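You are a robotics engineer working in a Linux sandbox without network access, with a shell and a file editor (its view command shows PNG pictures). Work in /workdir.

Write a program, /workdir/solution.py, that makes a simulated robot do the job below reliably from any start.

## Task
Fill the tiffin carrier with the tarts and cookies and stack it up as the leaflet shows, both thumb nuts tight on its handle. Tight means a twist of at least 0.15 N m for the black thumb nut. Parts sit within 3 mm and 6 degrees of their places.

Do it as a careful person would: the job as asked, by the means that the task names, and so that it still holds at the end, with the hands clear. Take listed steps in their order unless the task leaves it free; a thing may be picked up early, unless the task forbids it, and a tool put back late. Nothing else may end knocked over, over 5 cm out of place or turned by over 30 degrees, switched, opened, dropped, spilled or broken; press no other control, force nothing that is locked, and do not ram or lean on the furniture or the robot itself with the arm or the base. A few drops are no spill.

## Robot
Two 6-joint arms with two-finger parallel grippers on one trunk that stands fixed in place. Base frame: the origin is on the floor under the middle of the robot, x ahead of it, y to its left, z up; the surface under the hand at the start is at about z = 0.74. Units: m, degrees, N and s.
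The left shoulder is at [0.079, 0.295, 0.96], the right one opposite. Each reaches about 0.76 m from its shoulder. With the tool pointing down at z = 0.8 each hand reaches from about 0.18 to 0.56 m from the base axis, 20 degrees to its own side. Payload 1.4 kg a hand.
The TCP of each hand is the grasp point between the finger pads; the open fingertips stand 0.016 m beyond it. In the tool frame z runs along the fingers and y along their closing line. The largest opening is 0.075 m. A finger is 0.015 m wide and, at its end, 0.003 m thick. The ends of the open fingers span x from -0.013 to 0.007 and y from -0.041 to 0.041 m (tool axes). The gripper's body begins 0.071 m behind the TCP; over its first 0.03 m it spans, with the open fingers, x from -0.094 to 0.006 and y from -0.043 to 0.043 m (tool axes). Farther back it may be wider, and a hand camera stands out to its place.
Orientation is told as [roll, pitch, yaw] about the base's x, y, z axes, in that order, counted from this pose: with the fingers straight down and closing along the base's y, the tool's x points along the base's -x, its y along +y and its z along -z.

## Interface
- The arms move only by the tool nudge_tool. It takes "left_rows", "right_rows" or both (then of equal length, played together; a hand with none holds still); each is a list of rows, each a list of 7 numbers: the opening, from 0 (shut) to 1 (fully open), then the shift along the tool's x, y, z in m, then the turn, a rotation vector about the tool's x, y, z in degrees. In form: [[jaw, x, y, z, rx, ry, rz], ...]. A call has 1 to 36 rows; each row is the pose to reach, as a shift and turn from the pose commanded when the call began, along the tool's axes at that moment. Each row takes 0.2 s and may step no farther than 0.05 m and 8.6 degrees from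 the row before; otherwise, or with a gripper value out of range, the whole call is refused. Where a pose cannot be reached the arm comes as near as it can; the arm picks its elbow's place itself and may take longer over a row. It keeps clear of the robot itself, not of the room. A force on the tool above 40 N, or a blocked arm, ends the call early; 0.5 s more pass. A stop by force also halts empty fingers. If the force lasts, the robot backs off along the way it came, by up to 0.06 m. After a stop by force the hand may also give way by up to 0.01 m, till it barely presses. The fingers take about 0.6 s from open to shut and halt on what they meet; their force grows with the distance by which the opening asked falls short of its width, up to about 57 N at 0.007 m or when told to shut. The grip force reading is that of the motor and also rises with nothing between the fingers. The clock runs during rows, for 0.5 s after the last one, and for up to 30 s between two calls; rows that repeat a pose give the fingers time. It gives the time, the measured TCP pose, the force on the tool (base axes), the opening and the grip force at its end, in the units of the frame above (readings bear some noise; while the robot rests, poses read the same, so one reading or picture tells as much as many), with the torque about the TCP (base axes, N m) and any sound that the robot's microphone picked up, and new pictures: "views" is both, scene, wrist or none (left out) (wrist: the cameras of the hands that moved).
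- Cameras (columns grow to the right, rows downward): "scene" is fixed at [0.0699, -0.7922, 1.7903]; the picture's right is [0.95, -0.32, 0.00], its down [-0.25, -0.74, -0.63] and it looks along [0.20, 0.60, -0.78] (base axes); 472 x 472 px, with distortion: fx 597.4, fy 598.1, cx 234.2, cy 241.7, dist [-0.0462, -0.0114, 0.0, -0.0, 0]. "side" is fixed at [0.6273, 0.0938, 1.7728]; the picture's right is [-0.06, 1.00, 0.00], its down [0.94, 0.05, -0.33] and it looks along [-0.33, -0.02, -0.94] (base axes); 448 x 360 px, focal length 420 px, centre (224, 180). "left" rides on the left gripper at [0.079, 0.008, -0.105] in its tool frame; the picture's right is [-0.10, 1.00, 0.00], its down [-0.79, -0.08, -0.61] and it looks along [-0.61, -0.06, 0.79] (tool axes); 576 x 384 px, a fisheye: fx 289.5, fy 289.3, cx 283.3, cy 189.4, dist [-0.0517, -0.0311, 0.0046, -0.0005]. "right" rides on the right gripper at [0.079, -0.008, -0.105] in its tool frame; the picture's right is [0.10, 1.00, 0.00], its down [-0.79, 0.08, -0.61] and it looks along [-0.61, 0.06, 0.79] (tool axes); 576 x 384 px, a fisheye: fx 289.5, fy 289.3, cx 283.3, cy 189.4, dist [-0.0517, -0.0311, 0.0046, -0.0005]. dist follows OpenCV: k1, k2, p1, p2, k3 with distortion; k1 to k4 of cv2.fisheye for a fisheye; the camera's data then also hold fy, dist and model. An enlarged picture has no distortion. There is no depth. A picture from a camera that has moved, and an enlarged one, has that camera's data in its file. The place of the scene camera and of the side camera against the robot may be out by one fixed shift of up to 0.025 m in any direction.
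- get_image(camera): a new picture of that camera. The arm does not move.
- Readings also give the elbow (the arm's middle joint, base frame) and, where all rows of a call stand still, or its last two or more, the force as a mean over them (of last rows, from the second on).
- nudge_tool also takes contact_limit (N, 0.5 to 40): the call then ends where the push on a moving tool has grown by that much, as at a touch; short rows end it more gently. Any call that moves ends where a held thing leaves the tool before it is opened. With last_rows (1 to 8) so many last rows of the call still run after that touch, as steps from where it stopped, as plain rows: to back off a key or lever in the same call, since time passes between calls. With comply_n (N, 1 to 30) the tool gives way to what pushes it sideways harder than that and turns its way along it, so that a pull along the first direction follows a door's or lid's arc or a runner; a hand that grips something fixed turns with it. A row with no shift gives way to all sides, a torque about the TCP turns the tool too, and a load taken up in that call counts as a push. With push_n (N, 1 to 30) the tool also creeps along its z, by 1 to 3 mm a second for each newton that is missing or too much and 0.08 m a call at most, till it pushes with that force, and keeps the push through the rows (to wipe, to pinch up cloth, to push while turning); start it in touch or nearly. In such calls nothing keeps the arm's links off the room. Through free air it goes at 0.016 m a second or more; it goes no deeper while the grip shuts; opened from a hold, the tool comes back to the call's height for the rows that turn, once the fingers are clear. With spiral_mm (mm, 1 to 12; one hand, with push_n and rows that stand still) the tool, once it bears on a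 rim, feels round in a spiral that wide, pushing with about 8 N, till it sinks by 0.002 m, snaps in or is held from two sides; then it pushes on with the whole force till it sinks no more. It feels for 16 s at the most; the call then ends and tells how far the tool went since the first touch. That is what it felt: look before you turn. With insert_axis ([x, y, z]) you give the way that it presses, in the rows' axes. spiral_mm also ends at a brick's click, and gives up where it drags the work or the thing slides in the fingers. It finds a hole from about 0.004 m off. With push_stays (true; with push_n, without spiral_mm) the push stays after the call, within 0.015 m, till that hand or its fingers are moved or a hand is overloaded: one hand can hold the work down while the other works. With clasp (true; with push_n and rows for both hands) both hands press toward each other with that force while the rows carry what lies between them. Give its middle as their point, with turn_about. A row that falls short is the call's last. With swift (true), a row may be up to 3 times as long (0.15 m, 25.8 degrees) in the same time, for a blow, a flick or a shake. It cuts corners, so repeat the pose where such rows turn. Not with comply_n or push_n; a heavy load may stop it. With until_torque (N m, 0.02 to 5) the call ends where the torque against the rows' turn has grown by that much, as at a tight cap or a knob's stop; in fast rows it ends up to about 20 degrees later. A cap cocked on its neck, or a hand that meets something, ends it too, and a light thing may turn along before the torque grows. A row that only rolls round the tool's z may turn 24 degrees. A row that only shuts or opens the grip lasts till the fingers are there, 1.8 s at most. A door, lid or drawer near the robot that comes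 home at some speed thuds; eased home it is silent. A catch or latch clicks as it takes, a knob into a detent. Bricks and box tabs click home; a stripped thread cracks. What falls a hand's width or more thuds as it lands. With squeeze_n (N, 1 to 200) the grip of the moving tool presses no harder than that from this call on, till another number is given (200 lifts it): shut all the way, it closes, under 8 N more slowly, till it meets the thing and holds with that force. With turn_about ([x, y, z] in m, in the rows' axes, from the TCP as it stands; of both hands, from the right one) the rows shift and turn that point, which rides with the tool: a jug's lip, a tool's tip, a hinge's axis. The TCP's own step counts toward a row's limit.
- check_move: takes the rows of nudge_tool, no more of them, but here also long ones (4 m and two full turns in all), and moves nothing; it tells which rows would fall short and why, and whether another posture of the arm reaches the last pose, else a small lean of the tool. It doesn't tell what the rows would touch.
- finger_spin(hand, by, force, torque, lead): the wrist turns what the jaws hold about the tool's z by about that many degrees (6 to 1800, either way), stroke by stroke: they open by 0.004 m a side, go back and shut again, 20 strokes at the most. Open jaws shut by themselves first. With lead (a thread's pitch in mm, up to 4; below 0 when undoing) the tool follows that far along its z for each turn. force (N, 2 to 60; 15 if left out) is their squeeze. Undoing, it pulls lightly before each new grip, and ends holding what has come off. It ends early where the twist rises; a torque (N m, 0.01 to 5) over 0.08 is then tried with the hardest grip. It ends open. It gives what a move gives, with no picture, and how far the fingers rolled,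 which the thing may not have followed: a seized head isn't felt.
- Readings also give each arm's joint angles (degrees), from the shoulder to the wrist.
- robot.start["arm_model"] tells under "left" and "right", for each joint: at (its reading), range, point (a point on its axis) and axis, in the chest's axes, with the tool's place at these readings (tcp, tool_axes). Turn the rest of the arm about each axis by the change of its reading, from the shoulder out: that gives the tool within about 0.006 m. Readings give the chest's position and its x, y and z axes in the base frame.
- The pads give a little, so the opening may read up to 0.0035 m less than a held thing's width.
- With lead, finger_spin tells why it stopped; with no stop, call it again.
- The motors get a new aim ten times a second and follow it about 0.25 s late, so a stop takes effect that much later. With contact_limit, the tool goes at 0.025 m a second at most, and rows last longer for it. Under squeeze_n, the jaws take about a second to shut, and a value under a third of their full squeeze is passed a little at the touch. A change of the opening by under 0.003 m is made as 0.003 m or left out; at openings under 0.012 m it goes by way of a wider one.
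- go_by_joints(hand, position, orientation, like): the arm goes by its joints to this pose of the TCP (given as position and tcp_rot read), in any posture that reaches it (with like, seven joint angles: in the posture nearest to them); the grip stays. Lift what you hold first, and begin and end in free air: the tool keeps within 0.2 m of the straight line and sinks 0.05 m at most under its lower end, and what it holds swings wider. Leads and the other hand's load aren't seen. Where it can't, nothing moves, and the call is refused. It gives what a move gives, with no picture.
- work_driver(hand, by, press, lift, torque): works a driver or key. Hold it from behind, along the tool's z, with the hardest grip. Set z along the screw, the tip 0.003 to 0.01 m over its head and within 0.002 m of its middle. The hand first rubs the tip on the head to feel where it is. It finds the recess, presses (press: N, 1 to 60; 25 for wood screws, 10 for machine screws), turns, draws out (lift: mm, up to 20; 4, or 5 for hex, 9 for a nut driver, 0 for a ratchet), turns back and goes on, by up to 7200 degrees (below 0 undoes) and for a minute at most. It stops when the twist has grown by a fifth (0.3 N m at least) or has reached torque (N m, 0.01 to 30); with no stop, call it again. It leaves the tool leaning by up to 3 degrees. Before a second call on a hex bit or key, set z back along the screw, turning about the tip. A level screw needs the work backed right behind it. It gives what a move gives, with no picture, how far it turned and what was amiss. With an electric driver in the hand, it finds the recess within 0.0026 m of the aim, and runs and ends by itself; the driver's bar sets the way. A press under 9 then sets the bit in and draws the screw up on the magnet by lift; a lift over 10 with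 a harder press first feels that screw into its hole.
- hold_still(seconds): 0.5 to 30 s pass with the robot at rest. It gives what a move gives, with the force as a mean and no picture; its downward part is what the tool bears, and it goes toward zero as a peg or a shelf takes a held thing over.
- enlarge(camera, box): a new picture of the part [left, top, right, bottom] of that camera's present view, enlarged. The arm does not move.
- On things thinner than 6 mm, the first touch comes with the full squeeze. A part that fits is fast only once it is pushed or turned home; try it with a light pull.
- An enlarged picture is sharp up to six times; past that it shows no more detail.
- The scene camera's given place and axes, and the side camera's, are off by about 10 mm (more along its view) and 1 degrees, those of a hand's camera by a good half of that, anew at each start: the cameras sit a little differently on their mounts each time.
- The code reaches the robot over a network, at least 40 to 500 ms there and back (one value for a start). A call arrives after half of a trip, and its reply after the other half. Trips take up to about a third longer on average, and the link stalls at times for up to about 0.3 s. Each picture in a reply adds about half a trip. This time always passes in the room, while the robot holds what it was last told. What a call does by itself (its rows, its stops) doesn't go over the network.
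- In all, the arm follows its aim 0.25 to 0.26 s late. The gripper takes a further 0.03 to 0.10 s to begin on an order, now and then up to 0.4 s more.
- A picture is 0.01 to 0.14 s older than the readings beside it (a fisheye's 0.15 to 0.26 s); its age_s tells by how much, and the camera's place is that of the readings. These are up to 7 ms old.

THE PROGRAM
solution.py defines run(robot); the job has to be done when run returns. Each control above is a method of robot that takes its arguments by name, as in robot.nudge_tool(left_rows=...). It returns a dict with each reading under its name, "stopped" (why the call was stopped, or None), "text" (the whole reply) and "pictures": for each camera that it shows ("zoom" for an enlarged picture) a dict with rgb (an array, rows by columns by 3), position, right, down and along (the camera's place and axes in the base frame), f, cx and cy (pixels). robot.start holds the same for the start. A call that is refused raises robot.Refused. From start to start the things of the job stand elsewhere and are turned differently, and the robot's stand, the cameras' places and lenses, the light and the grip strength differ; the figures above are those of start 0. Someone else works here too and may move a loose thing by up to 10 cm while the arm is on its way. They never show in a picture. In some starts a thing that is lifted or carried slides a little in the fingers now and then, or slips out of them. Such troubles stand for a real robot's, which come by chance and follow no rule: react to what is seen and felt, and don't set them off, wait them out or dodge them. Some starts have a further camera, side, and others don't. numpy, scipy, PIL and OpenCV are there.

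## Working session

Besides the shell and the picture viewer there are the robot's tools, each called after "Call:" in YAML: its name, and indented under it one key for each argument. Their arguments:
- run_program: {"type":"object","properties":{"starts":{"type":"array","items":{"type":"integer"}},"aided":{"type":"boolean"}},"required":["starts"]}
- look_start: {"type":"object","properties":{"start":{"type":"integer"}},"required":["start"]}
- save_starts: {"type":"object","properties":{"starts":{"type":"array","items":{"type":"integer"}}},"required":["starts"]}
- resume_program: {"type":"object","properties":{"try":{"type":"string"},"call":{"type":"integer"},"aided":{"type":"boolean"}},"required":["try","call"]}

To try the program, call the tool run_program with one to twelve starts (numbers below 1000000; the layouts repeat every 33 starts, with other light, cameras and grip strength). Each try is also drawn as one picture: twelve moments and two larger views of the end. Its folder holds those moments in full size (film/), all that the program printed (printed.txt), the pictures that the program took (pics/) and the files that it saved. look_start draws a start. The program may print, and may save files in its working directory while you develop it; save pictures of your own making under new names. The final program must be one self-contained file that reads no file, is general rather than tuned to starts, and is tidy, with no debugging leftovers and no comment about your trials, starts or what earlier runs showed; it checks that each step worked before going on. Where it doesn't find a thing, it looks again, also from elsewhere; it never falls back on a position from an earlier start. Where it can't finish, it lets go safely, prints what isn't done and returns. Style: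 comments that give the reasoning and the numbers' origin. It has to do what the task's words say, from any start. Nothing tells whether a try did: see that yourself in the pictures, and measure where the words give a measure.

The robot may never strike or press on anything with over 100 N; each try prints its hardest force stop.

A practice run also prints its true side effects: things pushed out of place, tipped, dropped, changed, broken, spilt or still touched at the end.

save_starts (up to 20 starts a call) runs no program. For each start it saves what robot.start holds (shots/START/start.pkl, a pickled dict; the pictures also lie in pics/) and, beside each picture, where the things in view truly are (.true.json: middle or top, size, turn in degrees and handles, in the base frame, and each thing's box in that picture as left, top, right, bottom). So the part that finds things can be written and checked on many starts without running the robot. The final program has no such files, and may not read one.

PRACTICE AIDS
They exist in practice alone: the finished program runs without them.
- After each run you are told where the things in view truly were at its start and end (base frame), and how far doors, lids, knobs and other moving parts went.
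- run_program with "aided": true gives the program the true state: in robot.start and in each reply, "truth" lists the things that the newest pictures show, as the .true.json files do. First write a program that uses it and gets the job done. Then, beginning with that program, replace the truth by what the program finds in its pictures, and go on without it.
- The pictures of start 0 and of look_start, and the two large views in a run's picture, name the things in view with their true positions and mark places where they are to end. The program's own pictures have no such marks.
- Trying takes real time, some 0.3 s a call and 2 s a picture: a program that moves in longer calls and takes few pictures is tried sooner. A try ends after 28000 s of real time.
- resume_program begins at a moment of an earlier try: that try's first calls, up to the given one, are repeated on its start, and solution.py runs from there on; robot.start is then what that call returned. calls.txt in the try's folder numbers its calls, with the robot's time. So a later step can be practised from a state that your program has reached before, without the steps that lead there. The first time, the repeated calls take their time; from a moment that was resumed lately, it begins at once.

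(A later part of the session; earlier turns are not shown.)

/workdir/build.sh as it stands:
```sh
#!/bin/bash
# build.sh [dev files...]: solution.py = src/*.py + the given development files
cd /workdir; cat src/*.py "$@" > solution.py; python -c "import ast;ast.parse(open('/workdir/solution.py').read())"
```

```bash
cd /workdir; cat src/g_room.py src/h_plan.py; cat dev/hook0.py dev/hook1.py dev/x15.py
```

```text
# ---------------------------------------------------------------------------------------------
# What stands where, and the ways through it.
# ---------------------------------------------------------------------------------------------
# Where the left hand looks from (point, yaw, tilt); the right one mirrors it. Together they show each
# place within reach at least twice, over the height of the finished carrier, from postures of all kinds.
LOOKOUTS = (((0.24, 0.28, 0.96), 0, 0), ((0.25, 0.07, 0.96), -10, 0), ((0.28, 0.2, 0.96), 0, -15), ((0.40, 0.10, 0.96), 30, 5),
            ((0.48, 0.08, 1.0), -40, 25), ((0.40, 0.35, 0.96), -60, 0), ((0.48, 0.28, 1.02), 0, 20), ((0.48, 0.36, 0.96), 55, 15))
REST = (0.2, 0.47, 0.97), 50, 0
LARGE = (*TIERS, "lid", "handle")
KINDS = {name: "tier" if name in TIERS else name for name in LARGE}
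# Where each part's underside comes to lie, above the base's.
LEVELS = {name: z * MM for name, z in zip((*LARGE, "nut"), (8, 38, 68, 97.6, 105.3, 112))}
SURE = 0.2  # a small part's doubt stays under this unless it lies oddly


class Room:
    def __init__(self, robot):
        self.arms = [Arm(robot, side) for side in ("left", "right")]
        self.carrier = None  # the base with all that is stacked on it
        self.stacked = []  # the names of those parts
        self.filling = []  # the poses, in the carrier's frame, of the pastries in the open tier
        self.loose = []
        self.mirages = []  # places where a part seemed to be, and a close look showed none
        self.falls = {}  # by name, the places over which parts slipped out of a hand
        self.clutter, self.board, self.bare = np.zeros((0, 4)), None, None

    def other(self, arm):
        return self.arms[1 - self.arms.index(arm)]

    def things(self, but=None):
        filling = [Thing("filling", "pastry", self.carrier.T @ T) for T in self.filling]
        return [t for t in (self.carrier, *self.loose, *filling) if t and t is not but]

    def balls(self, but=None):
        return np.concatenate([BODY, self.clutter] + [t.balls() for t in self.things(but)])

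    def neighbours(self, thing, view):
        """The things that may hide a piece of this one in the view."""
        sight = line(view.eye, thing.middle)[0]
        return [t for t in self.things(thing) if norm(sight - t.middle).min() < t.shape.radius + thing.shape.radius]

    def in_carrier(self, thing):
        return thing is not self.carrier and norm((thing.middle - pos(self.carrier.T))[:2]) < 50 * MM

    def floor_under(self, thing):
        if self.in_carrier(thing) and self.stacked and self.stacked[-1] in TIERS:
            return self.carrier.T[2, 3] + LEVELS[self.stacked[-1]] + TIER_FLOOR
        return TABLE + BOARD_HEIGHT * self.board[cell_of(thing.middle)]

    @staticmethod
    def own_pose(arm, point, yaw, tilt):
        side = 1 if arm.side == "left" else -1
        return tool(np.multiply(point, [1, side, 1]), yaw * side, tilt)

    def way_to(self, arm, goal, opening, berth):
        """Three legs of poses: straight up, across by the joints at the least height that is clear, and straight down."""
        start, load, balls = arm.T, arm.load, self.balls(arm.load)
        balls[len(BODY):, 3] += berth
        hands = {Gripper.at(arm.width), Gripper.at(arm.width if load else opening)}

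        def clear(T):
            if any(hand.lowest(T) < TABLE + 0.02 or hand.clearance(T, near_balls(balls, pos(T))) < 0.012 for hand in hands):
                return False
            if not load:
                return True
            there = load.at(T @ arm.held)
            under, own = balls[norm(balls[:, :2] - there.middle[:2]) < load.shape.radius + 0.015 + berth], there.balls()
            return (under[:, 2] + under[:, 3]).max(initial=TABLE) + 0.012 < (own[:, 2] - own[:, 3]).min()

        for height in np.arange(min(start[2, 3], goal[2, 3]), 1.1, 0.015):
            up, down = ([arm.within_reach(lifted(T, h), min(arm.margin(T) + h / 0.01, 8))
                         for h in np.arange(0, max(height - T[2, 3], 0) + 0.01, 0.015)] for T in (start, goal))
            a, b = arm.angles_for(up[-1]), arm.angles_for(down[-1])
            across = [arm.pose_at(angles) for angles in np.linspace(a, b, 2 + int(abs(b - a).max() / 2.5))]
            if all(map(clear, across)):
                return up[1:], across[1:], down[-2::-1]

    def route(self, arm, goal, opening):
        """Go to goal leg by leg, since the arm cuts corners. It sags on the way, so things get 12 mm more berth if they can."""
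        legs = self.way_to(arm, goal, opening, 0.012) or self.way_to(arm, goal, opening, 0.0)
        if not legs:
            raise Failed("there is no clear way for the %s hand" % arm.side)
        for k, leg in enumerate(legs):
            last = not any(legs[k + 1:])
            if leg and not arm.follow(leg[:-1] + [goal] if last else leg, rest=0, shake=last):
                raise Failed("the %s hand was stopped on its way: %s" % (arm.side, arm.reply["stopped"]))
            arm.opening = opening  # the fingers spread only once they are up

    def go(self, arm, goal, opening=None):
        """Go to goal with the other hand out of the way, and have the fingers at this opening there."""
        self.park(self.other(arm))
        d, opening = gap(arm.T, goal), opening or arm.opening
        if norm(d[:3]) < 0.012 and norm(d[3:]) < 10:
            arm.opening = opening
            arm.follow([goal], rest=0, shake=True)
        else:
            self.route(arm, goal, opening)
        arm.confirm(goal, 0.02)

    def park(self, arm):
        rest = self.own_pose(arm, *REST)
        if norm(pos(rest) - pos(arm.T)) > 0.03:
            self.route(arm, rest, arm.opening)

    def tour(self, sway):
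        """A picture from each lookout; sway shifts them all, for another look."""
        pictures = []
        for arm in self.arms:
            for point, yaw, tilt in LOOKOUTS:
                self.go(arm, arm.within_reach(self.own_pose(arm, np.add(point, [0, 0.04 * sway, 0]), yaw + 20 * sway, tilt)), OPEN)
                pictures.append((arm, arm.picture()))
        return pictures

    def first_survey(self):
        """Calibrate the cameras and the arms, and find everything."""
        pictures = []
        for sway in (0, 1, -1):
            pictures += self.tour(sway)
            for arm in self.arms:
                arm.find_mount([picture for owner, picture in pictures if owner is arm])
                arm.set_errors(np.zeros(9))
            views = [arm.view_of(picture, OPEN) for arm, picture in pictures]
            align_views(self.arms, views)
            found = find_things(views, ("base", *LARGE))
            if sum(not t.small for t in found) == 6:
                break
        sure = [t for t in found if t.doubt < SURE]
        if not any(t.name == "base" for t in sure):
            raise Failed("the carrier's base is not to be seen")
        adjust(self.arms, views, sure)
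        self.carrier = next(t for t in found if t.name == "base")
        self.clutter, self.board, self.bare = find_clutter(views, sure)
        self.take_stock([t for t in found if t is not self.carrier])

    def survey(self, sway):
        """Find again all that stands on the table."""
        views = [arm.view_of(picture, OPEN) for arm, picture in self.tour(sway)]
        top = LEVELS[(*LARGE, "nut")[min(len(self.stacked), 3)]]
        for carrier in find_again(self.carrier, top, views):
            self.carrier.T = min(carrier.T @ SYMMETRIES["base"], key=lambda T: norm(gap(T, self.carrier.T)[3:]))
        wanted = [name for name in LARGE if name not in self.stacked]
        self.take_stock(find_things(views, wanted, [self.carrier], self.falls.get("handle")))

    def take_stock(self, found):
        for thing in found:
            thing.doubt += any(norm(thing.middle[:2] - xy) < 0.01 for xy in self.mirages)
            if thing.small:
                thing.T = flat([*pos(thing.T)[:2], self.floor_under(thing)])
        # The carrier may hide a part from the lookouts, so one that was there is kept in mind till a close look rules it out.
        for known in self.loose:
            again = any(norm(t.middle - known.middle) < (0.02 if known.small else 0.2 * (t.name == known.name)) for t in found)
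            if known.doubt <= SURE and not again and not self.in_carrier(known):
                known.doubt = SURE
                found.append(known)
        self.loose = found


# ---------------------------------------------------------------------------------------------
# Choosing the arm, the grasp and, where one move will not do, a place on the table in between.
# ---------------------------------------------------------------------------------------------
HOVER, CLOSE = 45 * MM, 14 * MM  # the heights over a grasp from which the part is looked at
MIDDLE = np.array([0.41, 0.0])  # here both hands reach well from many sides
# A small part let go at up to 24 degrees falls upright. One that stood on its head is laid on its side first.
LEANS = {0: 0, 12: 0.7, 24: 3, 82: 25, 88: 26, 94: 28, 100: 34}
# The places of the pastries: in the middle of each of a tier's four compartments, 31.5 mm from its axis.
COMPARTMENTS = [shift(a * 22.3 * MM, b * 22.3 * MM, TIER_FLOOR) for a in SIDES for b in SIDES]


class Move:
    """An arm takes a part that stands at the pose start and sets it at end."""

    def __init__(self, cost=np.inf, arm=None, grasp=None, start=None, end=None):
        self.cost, self.arm, self.grasp, self.start, self.end = cost, arm, grasp, start, end


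class Planner(Room):
    def on_carrier(self, thing, T):
        """Whether T is a small part's place in a tier or on a rod."""
        return thing.small and norm((pos(T) - pos(self.carrier.T))[:2]) < ROD_X + 5 * MM

    def opening_for(self, thing, grasp):
        return grasp.parting if self.on_carrier(thing, thing.T) else grasp.opening

    def takes(self, thing, T):
        """All the ways to take the thing at pose T, the cheapest first."""
        starts, moves, inside = T @ SYMMETRIES[thing.kind], [], self.on_carrier(thing, T)
        balls = self.balls(thing)
        balls = near_balls(balls, pos(T)) if thing.small else balls
        for arm in self.arms:
            for grasp in GRASPS[thing.kind]:
                poses, opening = starts @ grasp.T, self.opening_for(thing.at(T), grasp)
                cost, i = best_pose(arm, poses, opening, balls, HOVER, grasp.cost + (slant_cost(poses) if inside else 0))
                if i is not None:
                    moves.append(Move(cost, arm, grasp, starts[i]))
        return sorted(moves, key=lambda move: move.cost)

    def best_move(self, thing, takes, ends, rise, extra=0.0):
        """The cheapest move to one of the poses ends, to which the thing comes down from rise above."""
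        balls, inside, best = near_balls(self.balls(thing), pos(ends[0]), 0.33), self.on_carrier(thing, ends[0]), Move()
        for take in takes:
            if take.cost >= best.cost:
                break
            poses = ends @ take.grasp.T
            costs = extra + (slant_cost(poses) if inside else 0)
            cost, i = best_pose(take.arm, poses, take.grasp.parting, balls, rise, costs, most=best.cost - take.cost)
            if i is not None:
                best = Move(take.cost + cost, take.arm, take.grasp, take.start, ends[i])
        return best

    def free_places(self, thing, yaws, count):
        """Rows of cost and pose for places on the bare table with room for the thing, the nearest to the middle first."""
        free = self.bare & ~footprint([t for t in self.things(thing) if not self.in_carrier(t)], 0)
        room = cv2.distanceTransform(free.astype(np.uint8), cv2.DIST_L2, 5) * CELL
        spots, rows = GROUND[::4, ::4][room[::4, ::4] > 0.03], []
        for yaw, cost in yaws.items():
            balls = moved_balls(turn(z=yaw), thing.shape.balls[::3])
            spare = (room[cell_of(spots[:, None] + balls[:, :2])] - balls[:, 3]).min(1)
            costs = cost + (norm(spots - MIDDLE) / 0.08) ** 2 + (np.maximum(0.035 - spare, 0) / 0.015) ** 2
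            rows += [(c, flat([*xy, TABLE], yaw)) for c, xy in zip(costs[spare > 0.012], spots[spare > 0.012])]
        chosen = []
        for cost, T in sorted(rows, key=lambda row: row[0]):
            if len(chosen) < count and all(norm(gap(T, other) * [25, 25, 0, 0, 0, 0.04]) > 1 for _, other in chosen):
                chosen.append((cost, T))
        return chosen

    def move_aside(self, thing, takes, ends=None, rise=0.0):
        """The best move to the table, costed with the move from there to one of the poses ends, if these are given."""
        poses, extra, best = SYMMETRIES[thing.kind], 0.0, Move()
        if thing.small:
            leaning = [resting(thing.at(turn(y=s * a) @ shift(*-thing.shape.middle)), 0).T for a in LEANS for s in SIDES]
            poses, extra = np.concatenate([ROUND @ T for T in leaning]), np.repeat(list(LEANS.values()), 2 * len(ROUND))
        yaws = dict.fromkeys([0] if thing.small else range(0, 180, 30), 0.0)
        for cost, place in self.free_places(thing, yaws, 5 if thing.small else 8):
            move = self.best_move(thing, takes, place @ poses, HOVER, extra)
            if move.cost < best.cost:
                move.cost += 0.1 * cost
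                if ends is not None:
                    move.cost += self.best_move(thing, self.takes(thing, place), ends, rise).cost
                best = min(best, move, key=lambda m: m.cost)
        return best

    def viewpoints(self, point):
        """Arms and poses from which to look steeply down on a point: the best, then others from other sides."""
        # The point is to lie midway between the fingertips and the picture's far edge, 18 degrees off the fingers' way.
        sight = turn(y=-18)[:3, 2]
        poses = np.concatenate([shift(*point) @ ROUND @ tool([0, 0, 0], 0, tilt) @ shift(*-(CAMERA + distance * sight))
                                for distance in (0.17, 0.21, 0.25) for tilt in (-10, *TILTS)])
        balls, eyes = near_balls(self.balls(), point, 0.4), poses[:, :3, :3] @ CAMERA + poses[:, :3, 3] - point
        extra = 8 * (1 - unit(eyes)[:, 2]) + 10 * norm(eyes)
        while True:
            (_, i), arm = min(((best_pose(arm, poses, OPEN, balls, 0.0, extra, point), arm) for arm in self.arms), key=lambda o: o[0][0])
            if i is None:
                return
            yield arm, poses[i]
            extra[poses[:, :3, 1] @ poses[i, :3, 1] > 0.7] = np.inf
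# ---- development only ----
import pickle, time
np.set_printoptions(suppress=True, linewidth=200, precision=2)
CALLS = open('calls.log', 'w') if 'STARTS' not in globals() and 'Fake' not in globals() and 'src' not in globals() else None
class Spy:
    def __init__(s, robot, start=None, n=0):
        s.robot = robot; s.start = start or robot.start; s.Refused = robot.Refused; s.n = n
    def __getattr__(s, name):
        if name.startswith('__') or name == 'robot': raise AttributeError(name)
        def f(**kw):
            r = getattr(s.robot, name)(**kw); s.n += 1; s.last = r
            if name == 'nudge_tool':
                for q in ('left', 'right'):
                    if q + '_rows' in kw: CALLS.write('%d %s rows %d pos %s rot %s F %s w %.1f gf %.1f %s\n' % (s.n, q, len(kw[q + '_rows']), r[q + '_position'], r[q + '_tcp_rot'], r[q + '_ft_force'], r[q + '_grip_width'] * 1000, r[q + '_grip_force'], {k: v for k, v in kw.items() if 'rows' not in k} or '')); CALLS.flush()
            odd = [l for l in r['text'].split('\n') if l and not l.startswith(('t:', 'left_', 'right_', 'chest ', 'left joints allow', 'right joints allow', 'stops so far'))]
            if odd and name not in ('enlarge', 'get_image'): print('  [%d %s] %s' % (s.n, name, ' | '.join(odd)[:400]))
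            return r
        return f
SHOTS = []
def overlay(view, things, name, others=True):
    im = view.rgb.copy()
    im[view.blocked > 0] = im[view.blocked > 0] * 0.7 + np.array([0, 0, 60])
    for k, t in enumerate(things):
        X = apply(t.T, t.outline(view, [o for o in things if o is not t and others], spacing=4)[0])
        for a in view.project(X): cv2.circle(im, tuple(np.round(a * 16).astype(int)), 13, [(0, 255, 0), (255, 0, 255), (0, 255, 255)][k % 3], -1, cv2.LINE_AA, 4)
    cv2.putText(im, name, (4, 14), 0, 0.5, (255, 0, 0), 1, cv2.LINE_AA)
    cv2.imwrite('o_%s.jpg' % name, im[..., ::-1], [1, 92])
    return im
def d6(A, B):
    d = gap(A, B); return np.r_[d[:3] * 1000, d[3:]]
def p6(T): return np.r_[pos(T) * 1000, Rotation.from_matrix(T[:3, :3]).as_euler('xyz', degrees=True)]
def state(a, tag=''):
    r = a.reply; print(tag, 'n', a.robot.n, 'T', p6(a.T @ TOOL_DOWN), 'F', r[a.side + '_ft_force'], 'Tq', r[a.side + '_ft_torque'], 'w', a.width, r[a.side + '_grip_force'])
# ---- development only: logging and checkpoints ----
import os, glob, builtins
VERBOSE = False
RESUME = None
LOG = open('log.txt', 'w')
def log(*a): builtins.print(*a, file=LOG); LOG.flush()
_print = builtins.print
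def print(*a, **k): log(*a)
def f1(x): return ' '.join('%.1f' % v for v in np.ravel(x))
CUR = {}
def make(robot):
    if RESUME:
        J, n, start = pickle.load(open(RESUME, 'rb')); spy = Spy(robot, start, n)
        for a in J.arms: a.robot = spy; a.take(robot.start)
    else:
        J = Job(Spy(robot))
    CUR['J'] = J; return J
def checkpoint(J):
    spy = J.arms[0].robot; keep = [(a.robot, a.reply) for a in J.arms]
    for a in J.arms: a.robot = None; a.reply = None
    try: open('ck_%04d.pkl' % spy.n, 'wb').write(dumps((J, spy.n, spy.start)))
    finally:
        for a, (r, q) in zip(J.arms, keep): a.robot = r; a.reply = q
import io, sys, types
_mod = types.ModuleType('sol'); sys.modules['sol'] = _mod
for _k, _c in list(globals().items()):
    if isinstance(_c, type) and _c.__module__ == Thing.__module__ and _k != 'Thing': _c.__module__ = 'sol'; setattr(_mod, _k, _c)
Thing.__module__ = 'sol'; _mod.Thing = Thing
dumps = pickle.dumps
def N(): return CUR['J'].arms[0].robot.n
_fit = fit
def fit(thing, views, spread, others=(), steps=None, blur=0.7 * MM):
    T, s = _fit(thing, views, spread, others, steps, blur); CUR['fit'] = T, s; return T, s
_refit = refit
def refit(thing, view, spread, steps, others=(), least=SEEN):
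    T0 = thing.T; ok = _refit(thing, view, spread, steps, others, least); T, s = CUR['fit']
    log('   %d fit %s %.2f d %s%s' % (N(), thing.name, s, f1(d6(T0, T)), '' if ok else '  FAILED'))
    tr = CUR['J'].arms[0].robot.last.get('truth'); C = CUR['J'].carrier
    if tr and thing.kind == 'pastry':
        tr = tr['things'] if isinstance(tr, dict) else tr
        base = [t for t in tr if 'base' in t['name']]; m = apply(T, [0, 0, .0107])
        if base: CUR['base'] = np.array(base[0]['centre']) - [0, 0, .063]
        if 'base' in CUR and norm(m[:2] - pos(C.T)[:2]) < .07:
            e = min(((m - pos(C.T)) - (np.array(t['centre']) - CUR['base']) for t in tr), key=norm); w = unit(m - view.eye)
            log('        vs truth %s along %.1f' % (f1(e * 1000), e @ w * 1000))
    view.drawn = getattr(view, 'drawn', []) + [thing.at(T)]
    overlay(view, view.drawn[-3:], '%04d' % N())
    return ok
_examine = examine
def examine(thing, view, others=()):
    t0 = time.time(); r = _examine(thing, view, others); overlay(view, [r[0]], '%04d' % N())
    d = dict(view.__dict__, arm=types.SimpleNamespace(table_tint=view.arm.table_tint), edge_maps={}, log=None, drawn=[])
    open('e_%04d_%d.pkl' % (N(), len(glob.glob('e_%04d*' % N()))), 'wb').write(dumps((thing, d, others, r)))
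    log('   %d examine %s doubt %.2f -> %s lean %.0f score %.2f lead %.2f d %s (%.1fs)' % (N(), thing.name, thing.doubt, r[0].name, lean(r[0].T), r[1], r[2], f1((r[0].middle - thing.middle) * 1000), time.time() - t0)); return r
_examine_large = examine_large
def examine_large(thing, view, others=()):
    r = _examine_large(thing, view, others); overlay(view, [r[0]], '%04d' % N())
    log('   %d examine %s lean %.0f score %.2f lead %.2f d %s' % (N(), thing.name, lean(r[0].T), r[1], r[2], f1(d6(thing.T, r[0].T)))); return r
def wrap_method(cls, name, before=None, after=None):
    f = getattr(cls, name)
    def g(s, *a, **k):
        if before: before(s, *a, **k)
        t0 = time.time(); r = f(s, *a, **k); CUR['dt'] = time.time() - t0
        if after: after(s, r, *a, **k)
        return r
    setattr(cls, name, g)
_follow = Arm.follow
def follow(a, path, *p, **k):
    r = _follow(a, path, *p, **k); d = d6(path[-1] @ shift(*TIP), a.T @ shift(*TIP))
    CALLS.write('      follow %s off %s\n' % ('shake' if k.get('shake') else '', f1(d))); return r
Arm.follow = follow
def yt(T): return 'yaw %.0f tilt %.0f' % (heading(np.cross(T[:3, 1], UP)), math.degrees(math.atan2(T[:3, 2] @ unit(np.cross(T[:3, 1], UP)), -T[2, 2])))
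wrap_method(Handler, 'pick', lambda s, t, m: log(' %d pick %s at %s lean %.0f %s cost %.1f %s -> %s' % (N(), t.name, f1(pos(t.T) * 1000), lean(t.T), m.arm.side, m.cost, yt(m.start @ m.grasp.T), m.end is not None and '%s lean %.0f %s' % (f1(pos(m.end) * 1000), lean(m.end), yt(m.end @ m.grasp.T)))))
wrap_method(Arm, 'grip', None, lambda a, r, o, *p, **k: log('   %d grip %.1f -> %.1f F %.1f' % (N(), o * 1000, a.width * 1000, a.reply[a.side + '_grip_force'])))
wrap_method(Handler, 'refit_load', None, lambda s, r, a, v, *p, **k: log('      in hand', f1(d6(inv(a.grasp.T), a.held))))
wrap_method(Stacker, 'misses', None, lambda s, r, t, p: log('      misses', f1(r * 1000)))
def inside_truth(J):
    tr = J.arms[0].robot.last.get('truth')
    if not tr: return ''
    tr = tr['things'] if isinstance(tr, dict) else tr
    base = [t for t in tr if 'base' in t['name']]
    if not base: return 'no base of %d' % len(tr)
    B = inv(flat(base[0]['centre'], base[0]['yaw'])); P = [apply(B, t['centre']) * 1000 for t in tr if 'tart' in t['name'] or 'cookie' in t['name']]
    return 'TRUE base %s %s offs %s' % (base[0]['centre'][:2], base[0]['yaw'], f1([norm(abs(p[:2]) - 22.3) for p in P if norm(p[:2]) < 55]))
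wrap_method(Fastener, 'look_at_nut', None, lambda s, r, a, o: log('      nut %s %.2f carrier %s %s' % (o.side, s.nuts[o] * 1000, f1(p6(s.carrier.T)), inside_truth(s))))
wrap_method(Stacker, 'look_at_work', None, lambda s, r, a: a.load.kind != 'pastry' and log('      ', inside_truth(s)))
wrap_method(Job, 'stroke_poses', None, lambda s, r, a, m: CUR.__setitem__('stroke', '%s %s .. %s' % (a.side, yt(r[0]), yt(r[-1]))))
wrap_method(Job, 'straddle', None, lambda s, r, a, *m: log('    stroke', CUR['stroke']))
_tw = Job.twist
def twist(arm): r = _tw(arm); log('      twist %s %.3f w %.1f %s F %s' % (arm.side, r, arm.width * 1000, yt(arm.T), f1(arm.reply[arm.side + '_ft_force']))); return r
Job.twist = staticmethod(twist)
wrap_method(Room, 'take_stock', None, lambda s, r, f: log(' stock', f1(p6(s.carrier.T)[[0, 1, 5]]), '; '.join('%s %s %.2f' % (t.name, f1(pos(t.T) * 1000), t.doubt) for t in s.loose)))
wrap_method(Handler, 'let_go', lambda s, a: a.load.kind == 'pastry' and s.in_carrier(a.load) and log('      SET %s %s %s' % (a.load.name, f1(pos(inv(s.carrier.T) @ a.load.T) * 1000), yt(a.T))))
wrap_method(Job, 'put_in', None, lambda s, r, *a: s.filling and log('      AFTER', f1(pos(s.filling[-1]) * 1000)))
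for _n in ('put_in', 'stack', 'review', 'start_nut', 'run_down', 'seat_base', 'first_survey', 'recover', 'tighten'):
    wrap_method(Job, _n, (lambda n: lambda s, *a, **k: (checkpoint(s) if n != 'first_survey' else 0, log('=====', n, [x for x in a if isinstance(x, str)], N())))(_n))
wrap_method(Job, 'review', None, lambda s, r, *a: log('   filling', ' | '.join(f1(pos(T) * 1000) for T in s.filling), ' off:', ' | '.join(f1(pos(inv(s.carrier.T) @ t.T) * 1000) for t in s.loose if s.in_carrier(t))))
def print(*a, **k):
    log(*a)
    if str(a[0]).startswith(('Setback', 'Not done', 'The carrier')): _print(N(), *a)
def run(robot):
    job, troubles = make(robot), (Failed, robot.Refused, ValueError, IndexError)
    if globals().get('BEFORE'): BEFORE(job)
    job.do(troubles)
    job.withdraw(troubles)
    undone = [words for words, _ in job.open_steps()]
    print("Not done: %s." % ", ".join(undone) if undone else "The carrier is filled and stacked, and both nuts are tight.")
```

```bash
cd /workdir; ./build.sh dev/hook0.py dev/hook1.py dev/x15.py; rm -rf /tmp/src049; cp -r src /tmp/src049; df -h /workdir /tmp | tail -2; du -sh runs
```

```text
/dev/vda        252G   29G   53G  36% /
/dev/vda        252G   29G   53G  36% /
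27G	runs
```

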